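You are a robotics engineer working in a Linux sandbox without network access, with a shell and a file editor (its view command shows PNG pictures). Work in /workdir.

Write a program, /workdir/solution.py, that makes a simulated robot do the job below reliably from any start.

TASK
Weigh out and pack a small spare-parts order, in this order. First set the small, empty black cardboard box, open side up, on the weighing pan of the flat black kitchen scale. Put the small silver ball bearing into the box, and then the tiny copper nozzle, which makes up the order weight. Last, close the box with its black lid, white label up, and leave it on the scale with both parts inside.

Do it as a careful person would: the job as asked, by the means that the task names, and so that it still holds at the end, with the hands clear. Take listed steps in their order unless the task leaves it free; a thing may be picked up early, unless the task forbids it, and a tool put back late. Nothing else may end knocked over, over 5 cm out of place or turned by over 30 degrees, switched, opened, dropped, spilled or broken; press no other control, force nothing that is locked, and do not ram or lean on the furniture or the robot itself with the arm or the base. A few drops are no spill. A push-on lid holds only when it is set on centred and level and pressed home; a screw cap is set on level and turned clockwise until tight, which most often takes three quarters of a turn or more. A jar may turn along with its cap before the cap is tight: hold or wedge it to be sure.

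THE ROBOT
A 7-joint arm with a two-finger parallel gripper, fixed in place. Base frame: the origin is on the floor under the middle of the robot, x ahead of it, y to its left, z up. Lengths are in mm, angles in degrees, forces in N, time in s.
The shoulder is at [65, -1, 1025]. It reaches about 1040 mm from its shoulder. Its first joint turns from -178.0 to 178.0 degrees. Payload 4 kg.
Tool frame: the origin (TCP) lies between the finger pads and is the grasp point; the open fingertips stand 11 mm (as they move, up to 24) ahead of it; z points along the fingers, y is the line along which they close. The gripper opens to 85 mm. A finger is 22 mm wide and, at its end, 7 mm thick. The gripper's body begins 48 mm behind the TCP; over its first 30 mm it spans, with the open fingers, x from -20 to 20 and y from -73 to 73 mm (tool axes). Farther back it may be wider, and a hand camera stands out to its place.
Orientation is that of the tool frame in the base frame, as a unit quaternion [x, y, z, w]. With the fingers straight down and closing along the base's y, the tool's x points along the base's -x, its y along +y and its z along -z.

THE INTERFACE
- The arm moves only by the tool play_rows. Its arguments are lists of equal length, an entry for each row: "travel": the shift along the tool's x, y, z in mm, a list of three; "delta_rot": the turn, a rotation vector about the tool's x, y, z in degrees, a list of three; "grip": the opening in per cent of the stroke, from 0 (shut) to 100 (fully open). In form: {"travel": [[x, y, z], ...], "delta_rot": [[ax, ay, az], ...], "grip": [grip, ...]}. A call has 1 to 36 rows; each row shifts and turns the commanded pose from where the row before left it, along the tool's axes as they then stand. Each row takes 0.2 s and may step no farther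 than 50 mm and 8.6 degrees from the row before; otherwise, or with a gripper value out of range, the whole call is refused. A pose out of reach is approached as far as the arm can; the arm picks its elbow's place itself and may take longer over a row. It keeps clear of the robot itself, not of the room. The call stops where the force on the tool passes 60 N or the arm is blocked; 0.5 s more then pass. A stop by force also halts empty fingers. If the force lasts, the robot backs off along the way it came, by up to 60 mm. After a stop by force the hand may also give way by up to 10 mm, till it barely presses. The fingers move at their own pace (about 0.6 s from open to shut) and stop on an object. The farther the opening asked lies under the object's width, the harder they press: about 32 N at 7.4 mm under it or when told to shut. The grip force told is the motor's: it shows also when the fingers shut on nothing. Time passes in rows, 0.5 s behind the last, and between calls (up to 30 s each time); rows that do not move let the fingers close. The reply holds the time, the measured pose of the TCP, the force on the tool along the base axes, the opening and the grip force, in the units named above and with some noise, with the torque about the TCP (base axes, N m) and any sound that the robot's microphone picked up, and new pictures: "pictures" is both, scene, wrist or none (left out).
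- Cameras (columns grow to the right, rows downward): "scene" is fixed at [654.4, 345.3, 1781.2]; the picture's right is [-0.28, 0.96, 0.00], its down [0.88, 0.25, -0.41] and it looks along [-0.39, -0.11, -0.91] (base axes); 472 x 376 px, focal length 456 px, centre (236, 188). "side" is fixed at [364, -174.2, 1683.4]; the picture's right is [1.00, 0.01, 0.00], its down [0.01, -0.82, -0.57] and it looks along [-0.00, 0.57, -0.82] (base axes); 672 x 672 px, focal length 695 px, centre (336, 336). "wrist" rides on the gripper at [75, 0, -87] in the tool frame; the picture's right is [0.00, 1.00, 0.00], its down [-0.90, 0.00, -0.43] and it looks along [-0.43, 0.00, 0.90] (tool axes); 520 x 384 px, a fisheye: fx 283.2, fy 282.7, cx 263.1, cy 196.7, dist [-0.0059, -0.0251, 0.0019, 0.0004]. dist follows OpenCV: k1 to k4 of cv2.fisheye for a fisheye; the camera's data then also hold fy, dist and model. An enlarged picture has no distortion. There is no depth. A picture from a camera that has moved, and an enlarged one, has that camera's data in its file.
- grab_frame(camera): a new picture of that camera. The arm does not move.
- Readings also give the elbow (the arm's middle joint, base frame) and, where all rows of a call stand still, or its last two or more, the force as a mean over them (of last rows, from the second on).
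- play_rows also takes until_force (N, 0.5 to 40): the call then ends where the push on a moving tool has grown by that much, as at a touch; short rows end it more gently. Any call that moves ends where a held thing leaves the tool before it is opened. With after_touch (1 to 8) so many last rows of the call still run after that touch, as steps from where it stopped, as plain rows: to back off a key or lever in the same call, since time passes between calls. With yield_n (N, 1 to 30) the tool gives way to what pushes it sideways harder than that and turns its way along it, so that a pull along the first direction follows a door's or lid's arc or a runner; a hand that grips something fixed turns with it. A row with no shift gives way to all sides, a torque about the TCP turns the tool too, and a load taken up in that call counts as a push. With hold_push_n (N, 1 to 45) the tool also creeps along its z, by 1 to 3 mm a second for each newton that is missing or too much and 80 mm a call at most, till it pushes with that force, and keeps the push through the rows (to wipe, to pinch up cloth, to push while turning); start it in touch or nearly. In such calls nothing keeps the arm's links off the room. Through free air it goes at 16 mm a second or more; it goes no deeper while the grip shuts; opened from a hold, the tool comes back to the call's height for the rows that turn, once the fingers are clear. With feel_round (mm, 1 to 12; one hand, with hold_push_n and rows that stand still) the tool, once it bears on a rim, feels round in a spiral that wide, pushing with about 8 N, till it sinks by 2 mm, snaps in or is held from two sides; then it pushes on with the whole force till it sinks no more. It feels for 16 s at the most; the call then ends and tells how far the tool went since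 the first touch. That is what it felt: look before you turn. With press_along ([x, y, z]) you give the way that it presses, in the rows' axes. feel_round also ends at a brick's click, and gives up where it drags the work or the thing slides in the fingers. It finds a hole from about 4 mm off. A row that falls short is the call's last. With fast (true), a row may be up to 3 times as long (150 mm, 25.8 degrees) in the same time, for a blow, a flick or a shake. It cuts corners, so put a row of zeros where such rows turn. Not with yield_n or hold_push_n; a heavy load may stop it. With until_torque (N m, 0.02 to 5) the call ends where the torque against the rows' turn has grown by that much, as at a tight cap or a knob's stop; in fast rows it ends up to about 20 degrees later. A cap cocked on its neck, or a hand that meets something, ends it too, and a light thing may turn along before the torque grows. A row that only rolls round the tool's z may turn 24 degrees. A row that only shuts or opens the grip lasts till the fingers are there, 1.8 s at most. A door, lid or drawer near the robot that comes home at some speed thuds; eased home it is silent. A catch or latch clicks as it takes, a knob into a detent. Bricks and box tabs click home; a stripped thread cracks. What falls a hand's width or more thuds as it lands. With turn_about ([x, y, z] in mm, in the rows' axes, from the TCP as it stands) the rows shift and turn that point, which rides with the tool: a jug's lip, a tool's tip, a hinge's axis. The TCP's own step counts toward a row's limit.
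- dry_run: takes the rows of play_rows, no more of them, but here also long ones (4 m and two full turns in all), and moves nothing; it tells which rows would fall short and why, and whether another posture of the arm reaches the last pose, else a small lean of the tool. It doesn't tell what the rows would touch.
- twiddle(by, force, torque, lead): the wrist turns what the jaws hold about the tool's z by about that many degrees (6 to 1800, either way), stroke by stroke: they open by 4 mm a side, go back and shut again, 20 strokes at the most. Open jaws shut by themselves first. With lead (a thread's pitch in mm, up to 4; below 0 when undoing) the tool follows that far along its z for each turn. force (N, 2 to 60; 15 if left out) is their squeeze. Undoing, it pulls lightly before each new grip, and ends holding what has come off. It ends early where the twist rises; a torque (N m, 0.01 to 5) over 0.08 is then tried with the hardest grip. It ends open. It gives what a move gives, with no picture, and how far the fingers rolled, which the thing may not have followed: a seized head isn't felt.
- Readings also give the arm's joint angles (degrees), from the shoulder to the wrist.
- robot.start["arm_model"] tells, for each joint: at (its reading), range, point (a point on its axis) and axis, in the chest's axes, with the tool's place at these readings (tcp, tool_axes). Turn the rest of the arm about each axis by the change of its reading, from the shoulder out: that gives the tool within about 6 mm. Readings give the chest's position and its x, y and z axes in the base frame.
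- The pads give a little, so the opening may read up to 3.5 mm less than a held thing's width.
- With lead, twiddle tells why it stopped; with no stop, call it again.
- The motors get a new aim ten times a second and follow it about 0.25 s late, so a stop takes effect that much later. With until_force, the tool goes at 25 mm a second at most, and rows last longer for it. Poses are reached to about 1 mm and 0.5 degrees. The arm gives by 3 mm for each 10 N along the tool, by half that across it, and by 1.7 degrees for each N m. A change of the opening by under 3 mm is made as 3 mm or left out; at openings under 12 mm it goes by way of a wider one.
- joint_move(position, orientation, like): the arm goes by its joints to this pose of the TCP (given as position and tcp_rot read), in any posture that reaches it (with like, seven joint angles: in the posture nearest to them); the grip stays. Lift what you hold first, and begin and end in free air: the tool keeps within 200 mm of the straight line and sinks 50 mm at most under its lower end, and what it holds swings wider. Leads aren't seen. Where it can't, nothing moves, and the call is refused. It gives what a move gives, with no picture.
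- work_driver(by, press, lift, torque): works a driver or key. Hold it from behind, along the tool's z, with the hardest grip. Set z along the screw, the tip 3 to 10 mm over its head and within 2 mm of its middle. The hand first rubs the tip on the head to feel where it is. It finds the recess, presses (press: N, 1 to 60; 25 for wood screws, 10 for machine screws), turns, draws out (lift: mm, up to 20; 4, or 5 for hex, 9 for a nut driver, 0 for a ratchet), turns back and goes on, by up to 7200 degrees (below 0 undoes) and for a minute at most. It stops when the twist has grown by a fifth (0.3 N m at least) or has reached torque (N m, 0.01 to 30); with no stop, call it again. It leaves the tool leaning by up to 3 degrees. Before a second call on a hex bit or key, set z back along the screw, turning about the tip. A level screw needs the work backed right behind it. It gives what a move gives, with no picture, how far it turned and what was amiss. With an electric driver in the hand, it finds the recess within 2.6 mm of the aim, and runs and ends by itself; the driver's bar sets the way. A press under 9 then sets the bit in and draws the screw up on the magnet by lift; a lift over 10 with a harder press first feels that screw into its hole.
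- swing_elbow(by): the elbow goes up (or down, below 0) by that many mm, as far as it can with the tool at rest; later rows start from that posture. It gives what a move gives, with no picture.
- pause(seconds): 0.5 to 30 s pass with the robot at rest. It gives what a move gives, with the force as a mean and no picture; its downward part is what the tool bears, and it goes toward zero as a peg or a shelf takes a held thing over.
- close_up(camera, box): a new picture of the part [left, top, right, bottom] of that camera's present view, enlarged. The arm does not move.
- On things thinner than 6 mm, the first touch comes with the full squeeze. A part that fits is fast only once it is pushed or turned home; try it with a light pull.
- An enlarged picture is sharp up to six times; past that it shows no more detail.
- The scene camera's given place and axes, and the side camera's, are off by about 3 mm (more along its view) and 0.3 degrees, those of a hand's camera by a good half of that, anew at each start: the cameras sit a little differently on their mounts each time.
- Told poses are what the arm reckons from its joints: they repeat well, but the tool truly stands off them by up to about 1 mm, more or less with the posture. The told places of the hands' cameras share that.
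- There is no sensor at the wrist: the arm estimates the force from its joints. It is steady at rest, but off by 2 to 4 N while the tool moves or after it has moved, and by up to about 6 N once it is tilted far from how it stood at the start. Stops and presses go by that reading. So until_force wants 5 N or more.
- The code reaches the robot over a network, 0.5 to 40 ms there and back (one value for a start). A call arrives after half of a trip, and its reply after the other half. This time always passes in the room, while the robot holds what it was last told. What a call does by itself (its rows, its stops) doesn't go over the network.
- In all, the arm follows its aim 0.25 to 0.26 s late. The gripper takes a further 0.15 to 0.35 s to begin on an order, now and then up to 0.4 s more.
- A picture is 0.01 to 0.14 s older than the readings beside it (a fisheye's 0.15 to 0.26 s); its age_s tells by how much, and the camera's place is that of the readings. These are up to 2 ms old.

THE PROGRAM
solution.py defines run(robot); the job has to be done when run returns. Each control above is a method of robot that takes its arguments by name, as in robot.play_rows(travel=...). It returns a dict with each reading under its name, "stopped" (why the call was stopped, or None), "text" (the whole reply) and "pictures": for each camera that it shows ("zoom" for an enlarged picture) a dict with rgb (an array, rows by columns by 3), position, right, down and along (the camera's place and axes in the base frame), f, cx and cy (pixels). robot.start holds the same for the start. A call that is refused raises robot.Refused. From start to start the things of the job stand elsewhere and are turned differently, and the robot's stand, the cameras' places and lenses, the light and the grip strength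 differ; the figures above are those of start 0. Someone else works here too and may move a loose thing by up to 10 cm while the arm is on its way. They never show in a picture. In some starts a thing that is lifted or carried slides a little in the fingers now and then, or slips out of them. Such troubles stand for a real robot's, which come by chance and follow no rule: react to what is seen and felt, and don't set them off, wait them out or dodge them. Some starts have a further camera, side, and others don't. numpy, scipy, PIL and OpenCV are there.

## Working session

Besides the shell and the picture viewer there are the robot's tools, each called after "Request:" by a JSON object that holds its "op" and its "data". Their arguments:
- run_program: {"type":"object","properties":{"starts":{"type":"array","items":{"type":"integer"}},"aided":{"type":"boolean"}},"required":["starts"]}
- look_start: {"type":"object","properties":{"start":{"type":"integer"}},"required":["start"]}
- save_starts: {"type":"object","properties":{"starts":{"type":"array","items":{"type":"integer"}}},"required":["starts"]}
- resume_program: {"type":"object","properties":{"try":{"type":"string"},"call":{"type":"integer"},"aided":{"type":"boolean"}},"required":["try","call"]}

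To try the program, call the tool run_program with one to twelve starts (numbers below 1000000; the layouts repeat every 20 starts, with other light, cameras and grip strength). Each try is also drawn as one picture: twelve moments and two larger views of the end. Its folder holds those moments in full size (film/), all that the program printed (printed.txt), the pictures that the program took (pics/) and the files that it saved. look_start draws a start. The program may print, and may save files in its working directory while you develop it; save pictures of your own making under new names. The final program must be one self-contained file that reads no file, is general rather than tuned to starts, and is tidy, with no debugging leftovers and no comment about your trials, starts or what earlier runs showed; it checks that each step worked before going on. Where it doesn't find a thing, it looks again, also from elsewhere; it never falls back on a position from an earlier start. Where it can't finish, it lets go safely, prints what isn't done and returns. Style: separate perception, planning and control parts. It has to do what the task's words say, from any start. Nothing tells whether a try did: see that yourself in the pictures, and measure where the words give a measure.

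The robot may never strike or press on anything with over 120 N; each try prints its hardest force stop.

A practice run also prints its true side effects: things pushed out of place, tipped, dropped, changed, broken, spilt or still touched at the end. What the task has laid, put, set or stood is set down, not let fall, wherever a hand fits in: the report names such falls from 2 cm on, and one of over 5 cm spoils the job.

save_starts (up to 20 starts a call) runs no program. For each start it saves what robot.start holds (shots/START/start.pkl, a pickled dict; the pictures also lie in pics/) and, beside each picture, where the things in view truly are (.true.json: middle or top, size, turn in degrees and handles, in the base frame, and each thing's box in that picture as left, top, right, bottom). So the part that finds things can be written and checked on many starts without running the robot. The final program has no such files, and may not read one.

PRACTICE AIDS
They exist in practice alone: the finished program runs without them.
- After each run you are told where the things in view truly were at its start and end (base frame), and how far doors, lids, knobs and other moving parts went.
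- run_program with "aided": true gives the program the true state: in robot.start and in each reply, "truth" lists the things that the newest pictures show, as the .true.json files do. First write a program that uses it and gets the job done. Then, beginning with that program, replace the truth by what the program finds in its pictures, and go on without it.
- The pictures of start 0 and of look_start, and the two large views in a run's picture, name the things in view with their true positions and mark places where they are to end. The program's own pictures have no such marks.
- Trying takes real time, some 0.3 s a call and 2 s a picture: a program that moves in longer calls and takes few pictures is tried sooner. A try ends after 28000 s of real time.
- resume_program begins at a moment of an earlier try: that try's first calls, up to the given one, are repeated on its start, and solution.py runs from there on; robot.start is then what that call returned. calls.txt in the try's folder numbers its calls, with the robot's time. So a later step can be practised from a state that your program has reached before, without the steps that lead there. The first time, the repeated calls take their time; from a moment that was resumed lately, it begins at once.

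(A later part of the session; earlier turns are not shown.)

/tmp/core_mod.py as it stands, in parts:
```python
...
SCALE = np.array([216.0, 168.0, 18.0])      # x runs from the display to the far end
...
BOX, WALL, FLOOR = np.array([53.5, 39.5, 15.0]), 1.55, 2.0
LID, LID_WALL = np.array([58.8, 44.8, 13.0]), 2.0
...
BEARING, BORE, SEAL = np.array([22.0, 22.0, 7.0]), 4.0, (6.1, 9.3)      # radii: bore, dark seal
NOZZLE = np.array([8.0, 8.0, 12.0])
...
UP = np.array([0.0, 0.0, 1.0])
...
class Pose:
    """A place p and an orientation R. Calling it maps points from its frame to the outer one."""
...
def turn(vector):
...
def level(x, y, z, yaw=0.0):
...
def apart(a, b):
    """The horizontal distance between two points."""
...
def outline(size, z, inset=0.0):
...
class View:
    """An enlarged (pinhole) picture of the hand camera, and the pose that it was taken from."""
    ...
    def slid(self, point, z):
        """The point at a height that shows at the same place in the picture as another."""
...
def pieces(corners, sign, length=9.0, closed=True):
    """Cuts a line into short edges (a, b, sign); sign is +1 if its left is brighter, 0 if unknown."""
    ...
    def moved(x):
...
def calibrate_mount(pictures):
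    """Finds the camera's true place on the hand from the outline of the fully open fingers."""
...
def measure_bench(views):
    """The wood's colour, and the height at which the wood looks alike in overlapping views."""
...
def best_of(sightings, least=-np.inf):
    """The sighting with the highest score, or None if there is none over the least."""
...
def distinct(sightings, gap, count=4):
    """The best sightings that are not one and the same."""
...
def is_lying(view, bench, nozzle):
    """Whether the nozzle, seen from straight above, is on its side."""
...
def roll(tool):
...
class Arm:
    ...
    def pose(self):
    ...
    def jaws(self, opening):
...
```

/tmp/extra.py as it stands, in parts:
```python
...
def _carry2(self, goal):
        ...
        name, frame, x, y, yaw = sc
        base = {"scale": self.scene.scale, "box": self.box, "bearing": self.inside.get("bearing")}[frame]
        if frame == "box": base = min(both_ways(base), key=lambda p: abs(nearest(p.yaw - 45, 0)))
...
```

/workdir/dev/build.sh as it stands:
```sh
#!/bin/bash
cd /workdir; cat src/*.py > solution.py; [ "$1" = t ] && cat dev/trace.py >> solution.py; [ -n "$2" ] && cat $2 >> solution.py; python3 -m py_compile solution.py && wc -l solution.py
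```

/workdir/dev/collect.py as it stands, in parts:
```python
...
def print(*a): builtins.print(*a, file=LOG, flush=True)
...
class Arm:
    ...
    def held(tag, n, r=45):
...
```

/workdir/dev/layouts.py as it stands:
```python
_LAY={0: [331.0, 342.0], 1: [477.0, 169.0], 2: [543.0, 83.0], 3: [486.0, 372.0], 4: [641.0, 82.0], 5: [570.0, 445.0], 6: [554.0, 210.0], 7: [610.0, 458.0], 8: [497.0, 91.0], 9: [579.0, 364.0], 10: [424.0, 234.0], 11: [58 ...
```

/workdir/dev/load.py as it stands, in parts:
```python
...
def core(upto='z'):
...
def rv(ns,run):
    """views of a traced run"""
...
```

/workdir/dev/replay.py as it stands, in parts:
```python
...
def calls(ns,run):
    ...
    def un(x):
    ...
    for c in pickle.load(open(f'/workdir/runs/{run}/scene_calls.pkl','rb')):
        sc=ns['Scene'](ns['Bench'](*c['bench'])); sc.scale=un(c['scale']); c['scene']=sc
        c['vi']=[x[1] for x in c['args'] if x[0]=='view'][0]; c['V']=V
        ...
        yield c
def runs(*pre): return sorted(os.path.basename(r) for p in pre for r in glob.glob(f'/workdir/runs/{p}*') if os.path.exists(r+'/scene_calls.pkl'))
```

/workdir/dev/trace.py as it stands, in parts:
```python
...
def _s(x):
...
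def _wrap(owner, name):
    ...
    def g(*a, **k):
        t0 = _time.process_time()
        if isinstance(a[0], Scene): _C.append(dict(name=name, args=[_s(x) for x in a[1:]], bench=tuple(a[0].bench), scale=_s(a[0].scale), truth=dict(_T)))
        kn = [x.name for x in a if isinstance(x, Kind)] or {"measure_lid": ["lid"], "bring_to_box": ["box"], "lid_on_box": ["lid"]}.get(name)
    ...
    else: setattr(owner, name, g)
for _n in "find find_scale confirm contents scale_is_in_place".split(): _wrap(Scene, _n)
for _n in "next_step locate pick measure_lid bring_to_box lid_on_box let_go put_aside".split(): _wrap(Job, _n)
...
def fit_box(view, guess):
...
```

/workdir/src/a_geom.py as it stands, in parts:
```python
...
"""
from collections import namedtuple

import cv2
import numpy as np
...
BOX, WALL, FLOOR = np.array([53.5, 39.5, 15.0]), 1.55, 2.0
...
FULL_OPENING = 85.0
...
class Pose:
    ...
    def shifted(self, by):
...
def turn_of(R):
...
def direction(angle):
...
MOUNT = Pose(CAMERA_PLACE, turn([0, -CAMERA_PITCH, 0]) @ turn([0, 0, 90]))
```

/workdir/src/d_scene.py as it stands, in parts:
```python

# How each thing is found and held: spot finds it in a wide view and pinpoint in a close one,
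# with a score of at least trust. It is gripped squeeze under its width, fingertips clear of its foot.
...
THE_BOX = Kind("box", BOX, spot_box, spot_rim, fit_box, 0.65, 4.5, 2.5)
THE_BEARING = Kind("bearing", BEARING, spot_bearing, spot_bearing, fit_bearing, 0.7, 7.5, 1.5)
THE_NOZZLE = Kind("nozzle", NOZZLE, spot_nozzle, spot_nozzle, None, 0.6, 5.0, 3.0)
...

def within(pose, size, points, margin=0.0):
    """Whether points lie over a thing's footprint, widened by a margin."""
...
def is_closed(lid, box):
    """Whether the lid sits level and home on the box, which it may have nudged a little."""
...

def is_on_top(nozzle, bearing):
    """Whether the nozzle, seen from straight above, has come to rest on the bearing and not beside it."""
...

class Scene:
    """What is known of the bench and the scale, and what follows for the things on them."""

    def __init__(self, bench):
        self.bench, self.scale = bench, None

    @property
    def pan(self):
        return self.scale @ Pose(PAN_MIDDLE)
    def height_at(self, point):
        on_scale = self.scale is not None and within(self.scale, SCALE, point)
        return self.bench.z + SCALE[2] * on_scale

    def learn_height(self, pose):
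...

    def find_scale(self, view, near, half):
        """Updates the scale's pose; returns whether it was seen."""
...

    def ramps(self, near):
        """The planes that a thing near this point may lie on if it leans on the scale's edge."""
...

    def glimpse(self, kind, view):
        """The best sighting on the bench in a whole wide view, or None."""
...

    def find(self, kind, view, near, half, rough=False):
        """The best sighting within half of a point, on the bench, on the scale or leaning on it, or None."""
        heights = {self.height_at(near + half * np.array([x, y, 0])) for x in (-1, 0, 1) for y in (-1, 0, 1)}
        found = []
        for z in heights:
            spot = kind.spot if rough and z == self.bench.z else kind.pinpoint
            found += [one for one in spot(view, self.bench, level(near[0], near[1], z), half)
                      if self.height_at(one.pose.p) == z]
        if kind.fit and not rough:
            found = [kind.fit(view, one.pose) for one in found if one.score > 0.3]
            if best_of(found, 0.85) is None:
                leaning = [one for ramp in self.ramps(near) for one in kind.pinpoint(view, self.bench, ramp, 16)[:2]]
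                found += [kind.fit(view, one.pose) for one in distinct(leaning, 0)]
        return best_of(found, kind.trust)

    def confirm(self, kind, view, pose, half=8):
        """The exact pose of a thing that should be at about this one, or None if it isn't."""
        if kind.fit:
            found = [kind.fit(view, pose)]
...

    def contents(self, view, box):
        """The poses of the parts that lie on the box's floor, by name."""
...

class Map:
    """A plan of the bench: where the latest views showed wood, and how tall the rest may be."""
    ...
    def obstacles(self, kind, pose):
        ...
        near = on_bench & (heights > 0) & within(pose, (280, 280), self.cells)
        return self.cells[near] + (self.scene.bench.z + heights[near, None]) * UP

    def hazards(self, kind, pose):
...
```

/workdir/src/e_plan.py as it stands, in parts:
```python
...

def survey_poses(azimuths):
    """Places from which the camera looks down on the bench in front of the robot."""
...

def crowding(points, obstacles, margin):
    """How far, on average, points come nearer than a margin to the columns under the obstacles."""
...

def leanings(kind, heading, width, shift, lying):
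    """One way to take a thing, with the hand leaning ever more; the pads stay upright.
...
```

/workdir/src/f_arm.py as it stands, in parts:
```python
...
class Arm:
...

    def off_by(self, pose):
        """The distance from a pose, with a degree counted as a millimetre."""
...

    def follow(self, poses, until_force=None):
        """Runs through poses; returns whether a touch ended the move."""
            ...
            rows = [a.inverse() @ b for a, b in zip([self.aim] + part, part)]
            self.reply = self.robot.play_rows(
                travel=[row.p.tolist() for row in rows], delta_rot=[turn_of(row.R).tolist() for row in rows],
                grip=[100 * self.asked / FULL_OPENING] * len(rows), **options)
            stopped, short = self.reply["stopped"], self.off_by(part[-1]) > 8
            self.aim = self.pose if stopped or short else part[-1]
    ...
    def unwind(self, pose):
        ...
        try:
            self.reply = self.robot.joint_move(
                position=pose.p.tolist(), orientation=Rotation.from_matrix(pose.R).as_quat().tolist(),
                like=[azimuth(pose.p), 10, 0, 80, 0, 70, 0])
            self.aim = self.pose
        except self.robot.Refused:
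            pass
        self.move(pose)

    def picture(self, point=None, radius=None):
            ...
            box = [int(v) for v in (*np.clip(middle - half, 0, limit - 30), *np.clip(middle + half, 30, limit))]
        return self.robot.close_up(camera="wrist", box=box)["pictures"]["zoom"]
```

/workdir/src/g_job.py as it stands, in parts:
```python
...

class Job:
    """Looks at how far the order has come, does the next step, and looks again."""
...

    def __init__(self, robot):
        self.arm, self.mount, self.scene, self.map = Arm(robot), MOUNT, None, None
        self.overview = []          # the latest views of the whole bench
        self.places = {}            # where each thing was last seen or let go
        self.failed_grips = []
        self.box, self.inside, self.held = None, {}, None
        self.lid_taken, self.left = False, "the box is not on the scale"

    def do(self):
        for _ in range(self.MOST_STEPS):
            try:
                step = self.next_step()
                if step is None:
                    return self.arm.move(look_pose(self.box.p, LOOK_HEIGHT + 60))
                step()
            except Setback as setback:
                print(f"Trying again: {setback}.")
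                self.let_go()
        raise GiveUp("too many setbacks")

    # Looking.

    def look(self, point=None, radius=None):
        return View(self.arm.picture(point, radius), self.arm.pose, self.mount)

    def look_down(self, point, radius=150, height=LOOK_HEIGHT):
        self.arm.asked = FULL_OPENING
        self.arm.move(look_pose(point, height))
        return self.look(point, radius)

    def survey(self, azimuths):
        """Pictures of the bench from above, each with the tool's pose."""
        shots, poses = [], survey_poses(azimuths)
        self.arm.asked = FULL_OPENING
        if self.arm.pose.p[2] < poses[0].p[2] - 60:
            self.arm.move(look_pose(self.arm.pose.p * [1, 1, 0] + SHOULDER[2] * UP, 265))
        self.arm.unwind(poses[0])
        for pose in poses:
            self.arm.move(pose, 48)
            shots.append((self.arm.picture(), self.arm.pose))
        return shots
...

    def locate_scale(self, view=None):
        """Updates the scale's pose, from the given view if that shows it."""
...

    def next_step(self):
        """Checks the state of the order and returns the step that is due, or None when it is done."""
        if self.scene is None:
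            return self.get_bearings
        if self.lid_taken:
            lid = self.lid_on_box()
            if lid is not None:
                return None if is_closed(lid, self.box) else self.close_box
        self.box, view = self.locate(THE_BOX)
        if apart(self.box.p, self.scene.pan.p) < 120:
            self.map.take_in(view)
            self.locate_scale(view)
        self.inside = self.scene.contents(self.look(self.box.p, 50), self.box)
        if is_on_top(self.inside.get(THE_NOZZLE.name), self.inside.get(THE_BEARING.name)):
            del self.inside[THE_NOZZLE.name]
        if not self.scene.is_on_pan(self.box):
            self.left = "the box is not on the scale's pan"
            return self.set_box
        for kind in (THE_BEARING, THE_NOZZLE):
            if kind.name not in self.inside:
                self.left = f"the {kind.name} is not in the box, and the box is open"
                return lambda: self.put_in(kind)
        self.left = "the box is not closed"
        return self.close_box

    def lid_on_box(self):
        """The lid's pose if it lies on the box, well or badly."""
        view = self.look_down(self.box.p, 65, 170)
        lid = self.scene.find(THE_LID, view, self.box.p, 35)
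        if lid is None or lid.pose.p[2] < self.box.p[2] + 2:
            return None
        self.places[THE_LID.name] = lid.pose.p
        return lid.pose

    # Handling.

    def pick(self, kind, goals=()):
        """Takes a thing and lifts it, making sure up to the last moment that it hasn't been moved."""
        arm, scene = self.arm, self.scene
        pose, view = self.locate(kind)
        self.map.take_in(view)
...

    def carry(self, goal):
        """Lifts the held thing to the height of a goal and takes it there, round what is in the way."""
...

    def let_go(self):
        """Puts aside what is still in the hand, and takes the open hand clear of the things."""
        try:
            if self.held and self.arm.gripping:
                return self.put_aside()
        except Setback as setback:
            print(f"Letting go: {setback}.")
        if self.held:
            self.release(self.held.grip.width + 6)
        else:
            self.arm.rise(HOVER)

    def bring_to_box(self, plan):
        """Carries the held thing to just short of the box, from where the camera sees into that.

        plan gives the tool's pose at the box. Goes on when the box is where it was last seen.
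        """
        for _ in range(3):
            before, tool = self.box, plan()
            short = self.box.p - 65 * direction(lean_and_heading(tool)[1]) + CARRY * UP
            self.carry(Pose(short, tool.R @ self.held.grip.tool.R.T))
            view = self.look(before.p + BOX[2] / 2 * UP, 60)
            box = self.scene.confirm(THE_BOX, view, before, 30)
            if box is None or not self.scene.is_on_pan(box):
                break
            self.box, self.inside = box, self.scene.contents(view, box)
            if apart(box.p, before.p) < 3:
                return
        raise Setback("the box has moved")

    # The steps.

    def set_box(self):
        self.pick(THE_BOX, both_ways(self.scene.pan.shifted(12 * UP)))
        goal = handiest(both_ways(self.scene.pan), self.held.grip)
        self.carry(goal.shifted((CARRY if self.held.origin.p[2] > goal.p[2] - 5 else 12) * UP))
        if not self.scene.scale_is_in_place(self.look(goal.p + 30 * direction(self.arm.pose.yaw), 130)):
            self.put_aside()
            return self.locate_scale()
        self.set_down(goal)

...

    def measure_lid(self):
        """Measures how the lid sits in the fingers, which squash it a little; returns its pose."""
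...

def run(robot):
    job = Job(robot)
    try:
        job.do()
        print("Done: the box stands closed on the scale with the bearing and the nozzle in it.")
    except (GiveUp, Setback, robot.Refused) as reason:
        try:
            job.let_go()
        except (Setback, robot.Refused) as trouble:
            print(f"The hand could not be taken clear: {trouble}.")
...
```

View /workdir/v/a.png

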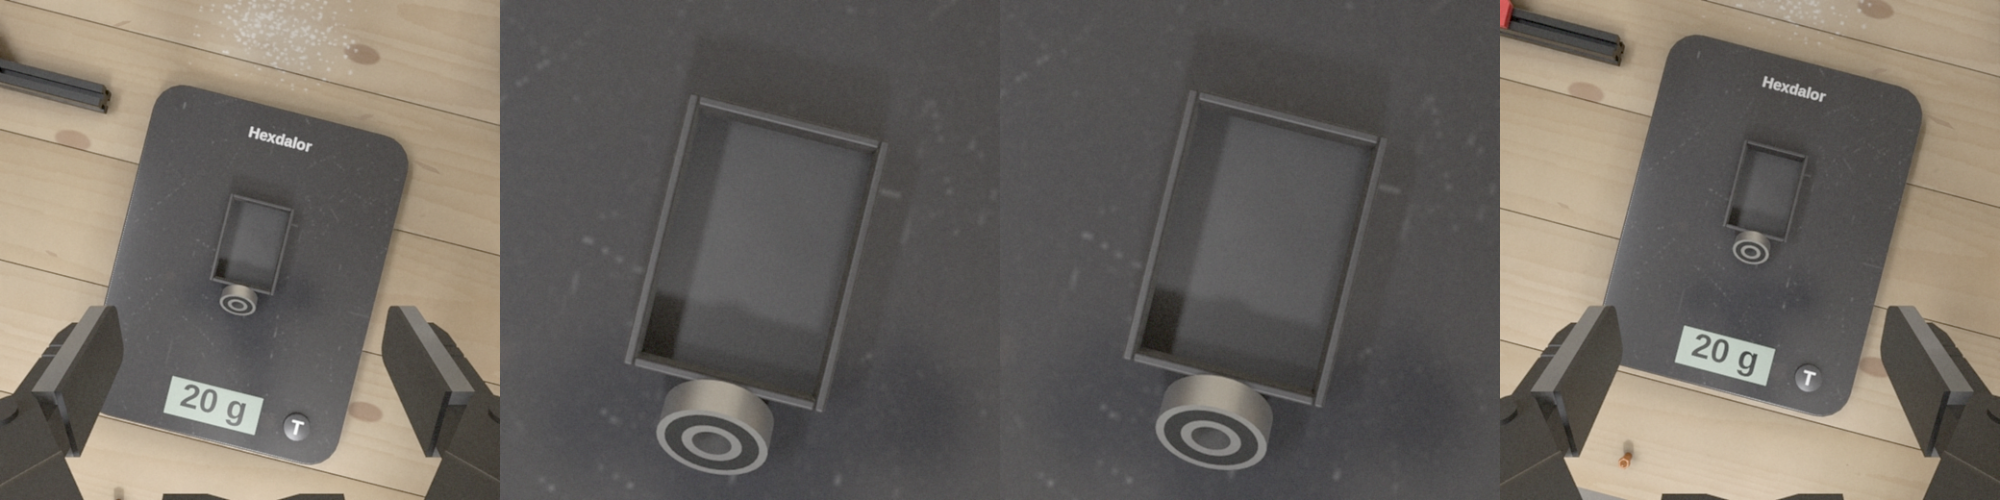

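```bash
cd /workdir; cp -r src /tmp/src_bak1; python3 - <<'E'
p='src/d_scene.py'; s=open(p).read()
old=s[s.index('def is_on_top'):s.index('    @property\n    def pan')]
new='''class Scene:
    """What is known of the bench, the scale and the box, and what follows for the other things."""

    def __init__(self):
        self.bench, self.scale, self.box = None, None, None
        self.inside = {}        # the poses of the parts in the box, by name

'''
s=s.replace(old,new)
s=s.replace('''        on_scale = self.scale is not None and within(self.scale, SCALE, point)
        return self.bench.z + SCALE[2] * on_scale
''','''        return self.bench.z + SCALE[2] * within(self.scale, SCALE, point)
''')
s=s.replace('''    def find_scale(self''','''    def is_on_bearing(self, nozzle):
        """Whether the nozzle, seen from straight above, rests on the bearing: not beside it, not in its bore."""
        bearing = self.inside.get(THE_BEARING.name)
        return bearing is not None and BORE / 2 < apart(nozzle.p, bearing.p) < BEARING[0] / 2 + 1

    def find_scale(self''')
old=s[s.index('    def ramps('):s.index('    def glimpse')]
new='''    def ramps(self, kind, near, half):
        """The planes that a thing near a point may lie on if it leans on the scale's edge or the box's rim."""
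        ledges = [self.scale(outline(SCALE, SCALE[2]))]
        if kind is not THE_BOX:
            ledges += [self.box(outline(BOX, BOX[2])), self.box(outline(BOX, BOX[2], WALL))[::-1]]
        for corners in ledges:
            for a, b in zip(corners, np.roll(corners, -1, axis=0)):
                along = (b - a) / np.linalg.norm(b - a)
                rest = a + along * np.clip((near - a) @ along, 0, (b - a) @ along)
                if apart(rest, near) < half + kind.size[0] / 2:
                    yield from (Pose(rest, turn(slope * along)) @ Pose(10 * np.cross(along, UP))
                                for slope in kind.slopes)

'''
s=s.replace(old,new)
old=s[s.index('    def find(self'):s.index('    def confirm')]
new='''    def find(self, kind, view, near, half, rough=False):
        """The best sighting within half of a point, on the bench, on the scale or leaning, or None."""
        def checked(sightings):
            if kind.fit is None or rough:
                return sightings
            return [kind.fit(view, one.pose) for one in sightings if one.score > 0.3]

        found = []
        for z in {self.height_at(near + half * np.array([x, y, 0])) for x in (-1, 0, 1) for y in (-1, 0, 1)}:
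            spot = kind.spot if rough and z == self.bench.z else kind.pinpoint
            sightings = spot(view, self.bench, level(near[0], near[1], z), half)
            found += checked([one for one in sightings if self.height_at(one.pose.p) == z])
        if best_of(found, kind.trust if rough else 0.85) is None and (kind is THE_BEARING or not rough):
            ramps = self.ramps(kind, near, half)
            found += checked(distinct([one for ramp in ramps for one in kind.pinpoint(view, self.bench, ramp, 40 if rough else 20)], 0))
        return best_of(found, kind.trust)

'''
s=s.replace(old,new)
old=s[s.index('# How each thing'):s.index('def within')]
new='''# How each thing is found and held: spot finds it in a wide view, pinpoint and fit in a close one,
# with a score of at least trust; it may lean on something at about one of the slopes.
# It is gripped squeeze under its width, with the fingertips clear above its foot.
Kind = namedtuple("Kind", "name size spot pinpoint fit trust slopes squeeze clear")
THE_BOX = Kind("box", BOX, spot_box, spot_rim, fit_box, 0.65, range(15, 46, 6), 4.5, 2.5)
THE_BEARING = Kind("bearing", BEARING, spot_bearing, spot_bearing, fit_bearing, 0.7, range(35, 71, 7), 7.5, 1.5)
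THE_NOZZLE = Kind("nozzle", NOZZLE, spot_nozzle, spot_nozzle, None, 0.6, (), 5.0, 3.0)
THE_LID = Kind("lid", LID, spot_lid, spot_lid, fit_lid, 0.7, (25, 40), 4.8, 2.5)


'''
s=s.replace(old,new)
open(p,'w').write(s)
E
cat > dev/t_lean2.py <<'E'
from replay import *
ns=core('d')
V=rv(ns,'014_start11')
C=pickle.load(open('/workdir/runs/014_start11/scene_calls.pkl','rb'))
c=[c for c in C if c['name']=='contents'][-1]
sc=ns['Scene'](); sc.bench=ns['Bench'](*c['bench']); sc.scale=ns['Pose'](*c['scale'][1:]); sc.box=ns['Pose'](*c['args'][1][1:])
def f(x): 
    if x is None: return None
    P=x.pose
    return (round(float(x.score),2), P(np.array([0,0,3.5])).round(1), P.R[:,2].round(2), round(P.tilt,1))
for i,near,half,rough in [(25,[384,554,920],16,True),(25,[350,520,920],16,True),(25,[350,520,920],120,True),(22,[409,580,920],120,True),(23,[384,556,900],12,False),(24,[384,556,900],12,False)]:
    t0=time.time(); print(i,f(sc.find(ns['THE_BEARING'],V[i],np.array(near,float),half,rough)),round(time.time()-t0,1))
E
cd dev; python3 t_lean2.py
```

```text
25 (0.95, array([384.7, 555.8, 907.2]), array([-0.53, -0.54,  0.66]), np.float64(49.0)) 0.4
25 None 0.0
25 (0.94, array([384.7, 555.8, 907.2]), array([-0.53, -0.54,  0.66]), np.float64(49.0)) 0.7
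22 (0.93, array([385.1, 556.4, 908. ]), array([-0.53, -0.54,  0.66]), np.float64(49.0)) 0.9
23 (1.0, array([385.3, 555.7, 908.5]), array([-0.54, -0.54,  0.65]), np.float64(49.5)) 0.3
24 (1.0, array([385.5, 555.6, 908.3]), array([-0.54, -0.54,  0.65]), np.float64(49.6)) 0.3
```

```bash
cd /workdir; python3 - <<'E'
p='src/d_scene.py'; s=open(p).read()
old=s[s.index('    def ramps('):s.index('    def glimpse')]
new='''    def leaning(self, kind, view, near, half):
        """Sightings of a thing near a point that leans on the scale's edge or on the box's rim."""
        ledges = [self.scale(outline(SCALE, SCALE[2]))]
        if kind is not THE_BOX:
            ledges += [self.box(outline(BOX, BOX[2])), self.box(outline(BOX, BOX[2], WALL))[::-1]]
        found = []
        for a, b, _ in [side for corners in ledges for side in pieces(corners, 0, 55)]:
            along = (b - a) / np.linalg.norm(b - a)
            rest = a + along * np.clip((near - a) @ along, 0, (b - a) @ along)
            for slope in kind.slopes if apart(rest, near) < half + kind.size[0] / 2 else ():
                ramp = Pose(rest, turn(slope * along)) @ Pose(10 * np.cross(along, UP))
                found += [one for one in kind.pinpoint(view, self.bench, ramp, 12 + min(half, 50))
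                          if self.height_at(one.pose.p) < one.pose.p[2] < rest[2] + 3]
        return distinct(found, 0)

'''
s=s.replace(old,new)
s=s.replace('''            ramps = self.ramps(kind, near, half)
            found += checked(distinct([one for ramp in ramps for one in kind.pinpoint(view, self.bench, ramp, 40 if rough else 20)], 0))
''','''            found += checked(self.leaning(kind, view, near, half))
''')
open(p,'w').write(s)
E
cd dev; python3 t_lean2.py; cat > t_lean3.py <<'E'
from replay import *
ns=core('d'); P=ns['Pose']; out=[]
for run in runs('012','014'):
    V=rv(ns,run); C=pickle.load(open(f'/workdir/runs/{run}/scene_calls.pkl','rb'))
    cs=[c for c in C if c['name']=='find_scale' and c['scale'][0]=='pose']
    for c in cs[:3:2]:
        v=V[c['args'][0][1]]; t=c['truth']['nozzle box']
        sc=ns['Scene'](); sc.bench=ns['Bench'](*c['bench']); sc.scale=P(*c['scale'][1:]); sc.box=ns['level'](*t['centre'][:2],t['foot_top_z'][0],t['yaw'])
        t0=time.time(); f=[o for o in sc.leaning(ns['THE_BEARING'],v,sc.pan.p,120)]
        b=c['truth']['ball bearing']['centre']
        far=[o.score for o in f if ns['apart'](o.pose.p,b)>20]; near=[o.score for o in f if ns['apart'](o.pose.p,b)<=20]
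        print(run[4:],round(max(far,default=0),2),round(max(near,default=0),2),round(time.time()-t0,1),end=' | ')
E
python3 t_lean3.py
```

```text
25 (0.95, array([384.7, 555.8, 907.2]), array([-0.53, -0.54,  0.66]), np.float64(49.0)) 0.3
25 None 0.0
25 (0.94, array([384.7, 555.8, 907.2]), array([-0.53, -0.54,  0.66]), np.float64(49.0)) 3.1
22 (0.93, array([385.1, 556.4, 908. ]), array([-0.53, -0.54,  0.66]), np.float64(49.0)) 3.9
23 (1.0, array([385.3, 555.7, 908.5]), array([-0.54, -0.54,  0.65]), np.float64(49.5)) 0.4
24 (1.0, array([385.5, 555.6, 908.3]), array([-0.54, -0.54,  0.65]), np.float64(49.6)) 0.4
start13 0.32 0 3.9 | start13 0 0.69 3.4 | start14 0.41 0 5.0 | start14 0.46 0.71 4.9 | start15 0.34 0 4.9 | start15 0 0.66 4.9 | start16 0.33 0 3.7 | start16 0 0.67 3.4 | start17 0.34 0 3.2 | start17 0 0.7 3.3 | start18 0.32 0 3.7 | start18 0 0.68 3.5 | start19 0.36 0 3.4 | start19 0 0.69 3.3 | start1 0.38 0 4.4 | start1 0 0.67 4.1 | start11 0.35 0 3.6 | start14 0.3 0 3.5 | start14 0.39 0 3.7 | start15 0.31 0 3.5 | start15 0.41 0 4.3 | start16 0.37 0 3.4 | start16 0 0.67 3.2 | start17 0.34 0 4.0 | start17 0.47 0.67 3.2 | start2 0.32 0 3.3 | start2 0 0.63 3.3 | start3 0.32 0 3.8 | start3 0 0.62 4.2 | 
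```

```bash
cd /workdir; python3 - <<'E'
p='src/g_job.py'; s=open(p).read()
old=s[s.index('    def __init__(self, robot)'):s.index('    def locate_scale')]
new='''    def __init__(self, robot):
        self.arm, self.mount, self.scene = Arm(robot), MOUNT, Scene()
        self.map = Map(self.scene)
        self.overview = []          # the latest views of the whole bench
        self.places = {}            # where each thing was last seen or let go
        self.failed_grips = []
        self.held, self.lid_taken = None, False
        self.left = "the box is not on the scale"

    def do(self):
        for _ in range(self.MOST_STEPS):
            try:
                step = self.next_step()
                if step is None:
                    return self.arm.move(look_pose(self.scene.box.p, LOOK_HEIGHT + 60))
                step()
            except Setback as setback:
                print(f"Trying again: {setback}.")
                self.let_go()
        raise GiveUp("too many setbacks")

    # Looking.

    def look(self, point=None, radius=None):
        return View(self.arm.picture(point, radius), self.arm.pose, self.mount)

    def look_down(self, point, radius=150, height=LOOK_HEIGHT):
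        self.arm.asked = FULL_OPENING
        if self.arm.wound_up:
            self.go_high(point)
        self.arm.move(look_pose(point, height))
        return self.look(point, radius)

    def go_high(self, point):
        """Takes the hand over a point at a height where the arm can safely change its posture."""
        if self.arm.pose.p[2] < high_pose(point).p[2] - 60:
            self.arm.move(high_pose(self.arm.pose.p))
        self.arm.unwind(high_pose(point))

    def survey(self, azimuths):
        """Pictures of the bench from above, each with the tool's pose."""
        shots = []
        self.arm.asked = FULL_OPENING
        for point in survey_points(azimuths):
            if self.arm.wound_up or not shots:
                self.go_high(point)
            else:
                self.arm.move(high_pose(point), 48)
            shots.append((self.arm.picture(), self.arm.pose))
        return shots

    def get_bearings(self):
        """Calibrates the camera, measures the bench and finds the scale."""
        scene = self.scene
        for azimuths in (USUAL_AZIMUTHS, ALL_AZIMUTHS):
            shots = self.survey(azimuths)
            self.mount = calibrate_mount([picture for picture, _ in shots])
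            self.overview = [View(picture, tool, self.mount) for picture, tool in shots]
            scene.bench = measure_bench(self.overview)
            for view in self.overview:
                self.map.take_in(view)
            if any(scene.find_scale(view, view.middle(scene.bench.z), 220) for view in self.overview[::-1]):
                return
        raise GiveUp("the scale was not found")

'''
s=s.replace(old,new)
old=s[s.index('    def next_step'):s.index('    def carry')]
new='''    def next_step(self):
        """Checks the state of the order and returns the step that is due, or None when it is done."""
        scene = self.scene
        if scene.scale is None:
            return self.get_bearings
        lid = self.lid_taken and self.lid_on_box()
        if lid:
            return None if is_closed(lid, scene.box) else self.close_box
        scene.box, view = self.locate(THE_BOX)
        if apart(scene.box.p, scene.pan.p) < 120:
            self.map.take_in(view)
            self.locate_scale(view)
        if not scene.is_on_pan(scene.box):
            self.left = "the box is not on the scale's pan"
            return self.set_box
        scene.inside = scene.contents(self.look(scene.box.p, 50))
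        for kind in (THE_BEARING, THE_NOZZLE):
            if kind.name not in scene.inside or scene.is_on_bearing(scene.inside[kind.name]):
                self.left = f"the {kind.name} is not in the box, and the box is open"
                return lambda: self.put_in(kind)
        self.left = "the box is not closed"
        return self.close_box

    def lid_on_box(self):
        """The lid's pose if it lies on the box, well or badly."""
        box = self.scene.box
        lid = self.scene.find(THE_LID, self.look_down(box.p, 65, 170), box.p, 35)
        if lid is None or lid.pose.p[2] < box.p[2] + 2:
            return None
        self.places[THE_LID.name] = lid.pose.p
        return lid.pose

    # Handling.

    def pick(self, kind, goals=()):
        """Takes a thing, making sure up to the last moment that it hasn't been moved."""
        arm, scene = self.arm, self.scene
        pose, view = self.locate(kind)
        self.map.take_in(view)
        if kind is THE_NOZZLE and scene.is_on_bearing(pose):
            pose = Pose(view.slid(pose.p, scene.box.p[2] + FLOOR + BEARING[2]), pose.R)
        on_edge = kind is THE_BEARING and pose.tilt > 25
        lying = on_edge or kind is THE_NOZZLE and is_lying(self.look(pose.p, 50), scene.bench, pose)
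        if kind is THE_BEARING:
            pose = upright_frame(pose) if on_edge else level(*pose.p)
        grip = plan_grip(kind, pose, self.map.obstacles(kind, pose), scene.height_at(pose.p),
                         goals, lying, self.failed_grips)
        if grip is None:
            raise GiveUp(f"the {kind.name} is out of reach")
        arm.asked = grip.width + 12
        arm.move((pose @ grip.tool).shifted(HOVER * UP))
        self.failed_grips.append(pose @ grip.tool)
        if not on_edge:
            pose = self.recheck(kind, pose, 6)
        arm.settle((pose @ grip.tool).shifted(20 * UP))
        if arm.feel(pose @ grip.tool, 9, 4) and arm.off_by(pose @ grip.tool) > 4:
            raise Setback(f"the fingers met something on the way to the {kind.name}")
        if not on_edge:
            pose = self.recheck(kind, pose, 4)
            scene.learn_height(pose)
            arm.settle(pose @ grip.tool)
        if not arm.grip(grip.width - kind.squeeze):
            raise Setback(f"the fingers missed the {kind.name}")
        self.failed_grips.pop()
        self.held = Held(kind, grip, pose)

    def recheck(self, kind, pose, tolerance):
        """The pose of a thing as seen from where the hand is now."""
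        view = self.look(pose.p + kind.size[2] / 2 * UP, kind.size[0] / 2 + 20)
        now = self.scene.confirm(kind, view, pose)
        if now is None or apart(now.p, pose.p) > tolerance:
            raise Setback(f"the {kind.name} has moved")
        return level(*now.p) if kind is THE_BEARING else now

'''
s=s.replace(old,new)
old=s[s.index('    def let_go'):s.index('    def measure_lid')]
new='''    def let_go(self):
        """Puts aside what is still in the hand, and takes the open hand clear of the things."""
        with reported("While putting it aside"):
            if self.held and self.arm.gripping:
                return self.put_aside()
        with reported("While taking the hand clear"):
            if self.held:
                self.release(self.held.grip.width + 6)
            else:
                self.arm.rise(HOVER)

    def bring_to_box(self, plan):
        """Carries the held thing to just short of the box, from where the camera sees into that.

        plan gives the tool's pose at the box. Goes on when the box is where it was last seen.
        """
        scene = self.scene
        for _ in range(3):
            before, tool = scene.box, plan()
            short = before.p - 65 * direction(lean_and_heading(tool)[1]) + CARRY * UP
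            self.carry(Pose(short, tool.R @ self.held.grip.tool.R.T))
            view = self.look(before.p + BOX[2] / 2 * UP, 60)
            box = scene.confirm(THE_BOX, view, before, 30)
            if box is None or not scene.is_on_pan(box):
                break
            scene.box = box
            scene.inside = scene.contents(view)
            if apart(box.p, before.p) < 3:
                return
        raise Setback("the box has moved")

    # The steps.

    def set_box(self):
        pan = self.scene.pan
        self.pick(THE_BOX, both_ways(pan.shifted(12 * UP)))
        goal = handiest(both_ways(self.scene.pan), self.held.grip)
        self.carry(goal.shifted((CARRY if self.held.origin.p[2] > goal.p[2] - 5 else 12) * UP))
        if not self.scene.scale_is_in_place(self.look(goal.p + 30 * direction(self.arm.pose.yaw), 130)):
            self.put_aside()
            return self.locate_scale()
        self.set_down(goal)

    def put_in(self, kind):
        def plan():
            others = [pose for name, pose in scene.inside.items() if name != kind.name]
            return plan_drop(kind, self.held.grip, scene.box, others)

        arm, scene = self.arm, self.scene
        self.pick(kind)
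        self.bring_to_box(plan)
        tool = plan()
        arm.move(leaned_into_reach(tool.shifted((CARRY - 6) * UP), tool.p), 25)
        arm.settle(tool.shifted(14 * UP))
        box = fit_box(self.look(scene.box.p + BOX[2] / 2 * UP, 45), scene.box)
        if box.score < 0.5 or apart(box.pose.p, scene.box.p) > 3:
            raise Setback("the box has moved")
        if arm.feel(tool) and arm.pose.p[2] > tool.p[2] + 8:
            raise Setback(f"the {kind.name} met something over the box")
        self.release(self.held.grip.width + 3)

    def close_box(self):
        def plan():
            return handiest(both_ways(scene.box.shifted(CARRY * UP)), self.held.grip) @ self.held.grip.tool

        arm, scene, self.lid_taken = self.arm, self.scene, True
        self.pick(THE_LID, both_ways(scene.box.shifted(CARRY * UP)))
        for _ in range(3):
            self.bring_to_box(plan)
            if len(scene.inside) < 2:
                raise Setback("a part is missing from the box")
            self.measure_lid()
            arm.move(plan_closing(scene.box, self.held.grip)[0].shifted(3 * UP), 25)
            self.measure_lid()
            above, hooking, home = plan_closing(scene.box, self.held.grip)
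            arm.settle(above)
            arm.follow(hooking)
            arm.feel(home.shifted(-12 * UP), 12, 1)
            if is_closed(self.measure_lid(), scene.box):
                arm.move(arm.aim.shifted(0.7 * UP))
                return self.release(self.held.grip.width + 12)
        raise Setback("the lid doesn't go on")

'''
s=s.replace(old,new)
s=s.replace('''        pan = self.scene.pan
        self.pick(THE_BOX, both_ways(pan.shifted(12 * UP)))''','''        self.pick(THE_BOX, both_ways(self.scene.pan.shifted(12 * UP)))''')
s=s.replace('''class Job:''','''@contextmanager
def reported(when):
    """Prints a setback instead of passing it on."""
    try:
        yield
    except Setback as setback:
        print(f"{when}: {setback}.")


class Job:''')
old=s[s.index('def run(robot)'):]
new='''def run(robot):
    job = Job(robot)
    try:
        job.do()
        print("Done: the box stands closed on the scale with the bearing and the nozzle in it.")
    except GiveUp as reason:
        job.let_go()
        print(f"Not done: {job.left} ({reason}).")
'''
s=s.replace(old,new)
open(p,'w').write(s)

p='src/a_geom.py'; s=open(p).read()
s=s.replace('from collections import namedtuple\n','from collections import namedtuple\nfrom contextlib import contextmanager\n')
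open(p,'w').write(s)

p='src/d_scene.py'; s=open(p).read()
old=s[s.index('    def contents'):s.index('class Map')]
new='''    def contents(self, view):
        """The poses of the parts that lie in the box, by name."""
        found = {}
        for kind in (THE_BEARING, THE_NOZZLE):
            for one in kind.pinpoint(view, self.bench, self.box.shifted(FLOOR * UP), 40):
                if one.score > 0.55 and within(self.box, BOX - 2 * WALL, one.pose.p, 3 - kind.size[0] / 2):
                    found.setdefault(kind.name, one.pose)
        return found


'''
s=s.replace(old,new)
s=s.replace('''        return self.cells[near] + (self.scene.bench.z + heights[near, None]) * UP
''','''        tops = self.cells[near] + (self.scene.bench.z + heights[near, None]) * UP
        rim = self.scene.box([a for a, _, _ in pieces(outline(BOX, BOX[2]), 0, 3)])
        return tops if kind is THE_BOX else np.vstack([tops, rim])
''')
open(p,'w').write(s)

p='src/e_plan.py'; s=open(p).read()
old=s[s.index('def survey_poses'):s.index('def crowding')]
new='''def high_pose(point):
    """Looks down on a point from well above the shoulder, clear of all that stands on the bench."""
    return look_pose(np.array([point[0], point[1], SHOULDER[2]]), 265)


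def survey_points(azimuths):
    """Places over which the camera sees the bench in front of the robot."""
    rings = [(400, 560)[::(-1) ** i] for i in range(len(azimuths))]
    return [SHOULDER + radius * direction(angle) for angle, radii in zip(azimuths, rings) for radius in radii]


'''
s=s.replace(old,new)
s=s.replace('''def leanings(''','''def upright_frame(bearing):
    """A level frame under a leaning bearing, with y along its level diameter."""
    middle, normal = bearing(BEARING[2] / 2 * UP), bearing.R[:, 2]
    depth = BEARING[0] / 2 * np.hypot(normal[0], normal[1]) + BEARING[2] / 2 * abs(normal[2])
    return level(*(middle - depth * UP), np.degrees(np.arctan2(normal[1], normal[0])))


def leanings(''')
open(p,'w').write(s)

p='src/f_arm.py'; s=open(p).read()
s=s.replace('''    def off_by(''','''    @property
    def wound_up(self):
        """Whether the upper arm has twisted so far that the arm may run out of room."""
        return abs(self.reply["joint angles"][2]) > 52

    def off_by(''')
s=s.replace('''            self.reply = self.robot.play_rows(
                travel=[row.p.tolist() for row in rows], delta_rot=[turn_of(row.R).tolist() for row in rows],
                grip=[100 * self.asked / FULL_OPENING] * len(rows), **options)
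''','''            self.reply = self.call(
                "play_rows", travel=[row.p.tolist() for row in rows],
                delta_rot=[turn_of(row.R).tolist() for row in rows],
                grip=[100 * self.asked / FULL_OPENING] * len(rows), **options)
''')
s=s.replace('''    def follow(self''','''    def call(self, control, **arguments):
        try:
            return getattr(self.robot, control)(**arguments)
        except self.robot.Refused as refusal:
            raise Setback(f"the robot refused ({refusal})") from refusal

    def follow(self''')
s=s.replace('''        try:
            self.reply = self.robot.joint_move(
                position=pose.p.tolist(), orientation=Rotation.from_matrix(pose.R).as_quat().tolist(),
                like=[azimuth(pose.p), 10, 0, 80, 0, 70, 0])
            self.aim = self.pose
        except self.robot.Refused:
            pass
''','''        with suppress(Setback):
            self.reply = self.call(
                "joint_move", position=pose.p.tolist(), orientation=Rotation.from_matrix(pose.R).as_quat().tolist(),
                like=[azimuth(pose.p), 10, 0, 80, 0, 70, 0])
            self.aim = self.pose
''')
s=s.replace('self.robot.close_up(camera="wrist", box=box)','self.call("close_up", camera="wrist", box=box)')
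open(p,'w').write(s)
p='src/a_geom.py'; s=open(p).read()
s=s.replace('import contextmanager','import contextmanager, suppress')
open(p,'w').write(s)

p='dev/inject.py'; s=open(p).read()
s=s.replace('"box": self.box, "bearing": self.inside.get','"box": self.scene.box, "bearing": self.scene.inside.get')
open(p,'w').write(s)
p='dev/trace.py'; s=open(p).read()
s=s.replace('scale=_s(a[0].scale), truth','scale=_s(a[0].scale), box=_s(a[0].box), truth')
s=s.replace('"find find_scale confirm','"find glimpse find_scale confirm')
open(p,'w').write(s)
p='dev/replay.py'; s=open(p).read()
s=s.replace("sc=ns['Scene'](ns['Bench'](*c['bench'])); sc.scale=un(c['scale']);","sc=ns['Scene'](); sc.bench=ns['Bench'](*c['bench']); sc.scale=un(c['scale']); sc.box=un(c['box']) if 'box' in c else None;")
open(p,'w').write(s)
E
grep -n "self\.box\|self\.inside" src/g_job.py; python3 -m pyflakes --version 2>&1 | head -1
cat > dev/sc3.py <<'E'
_SC = {11: ("bearing","box",-33,0,0), 16: ("nozzle","bearing",0,0,0), 2: ("bearing","box",-27,0,0), 3: ("bearing","box",0,21,0), 4: ("bearing","box",3,-24,0),
       5: ("bearing","scale",10,-88,0), 7: ("bearing","scale",-112,10,0), 8: ("bearing","box",-20,-15,0)}
E
cat dev/layouts.py dev/sc3.py dev/inject.py > /tmp/extra.py; dev/build.sh t /tmp/extra.py
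```

```text
python3.13: No module named pyflakes
1399 solution.py
```

```bash
cd /workdir; python3 - <<'E'
p='src/g_job.py'; s=open(p).read()
s=s.replace('''            raise Setback(f"the fingers missed the {kind.name}")''','''            arm.jaws(grip.width + 12)
            raise Setback(f"the fingers missed the {kind.name}")''')
open(p,'w').write(s)
E
dev/build.sh t /tmp/extra.py
```

```text
1400 solution.py
```

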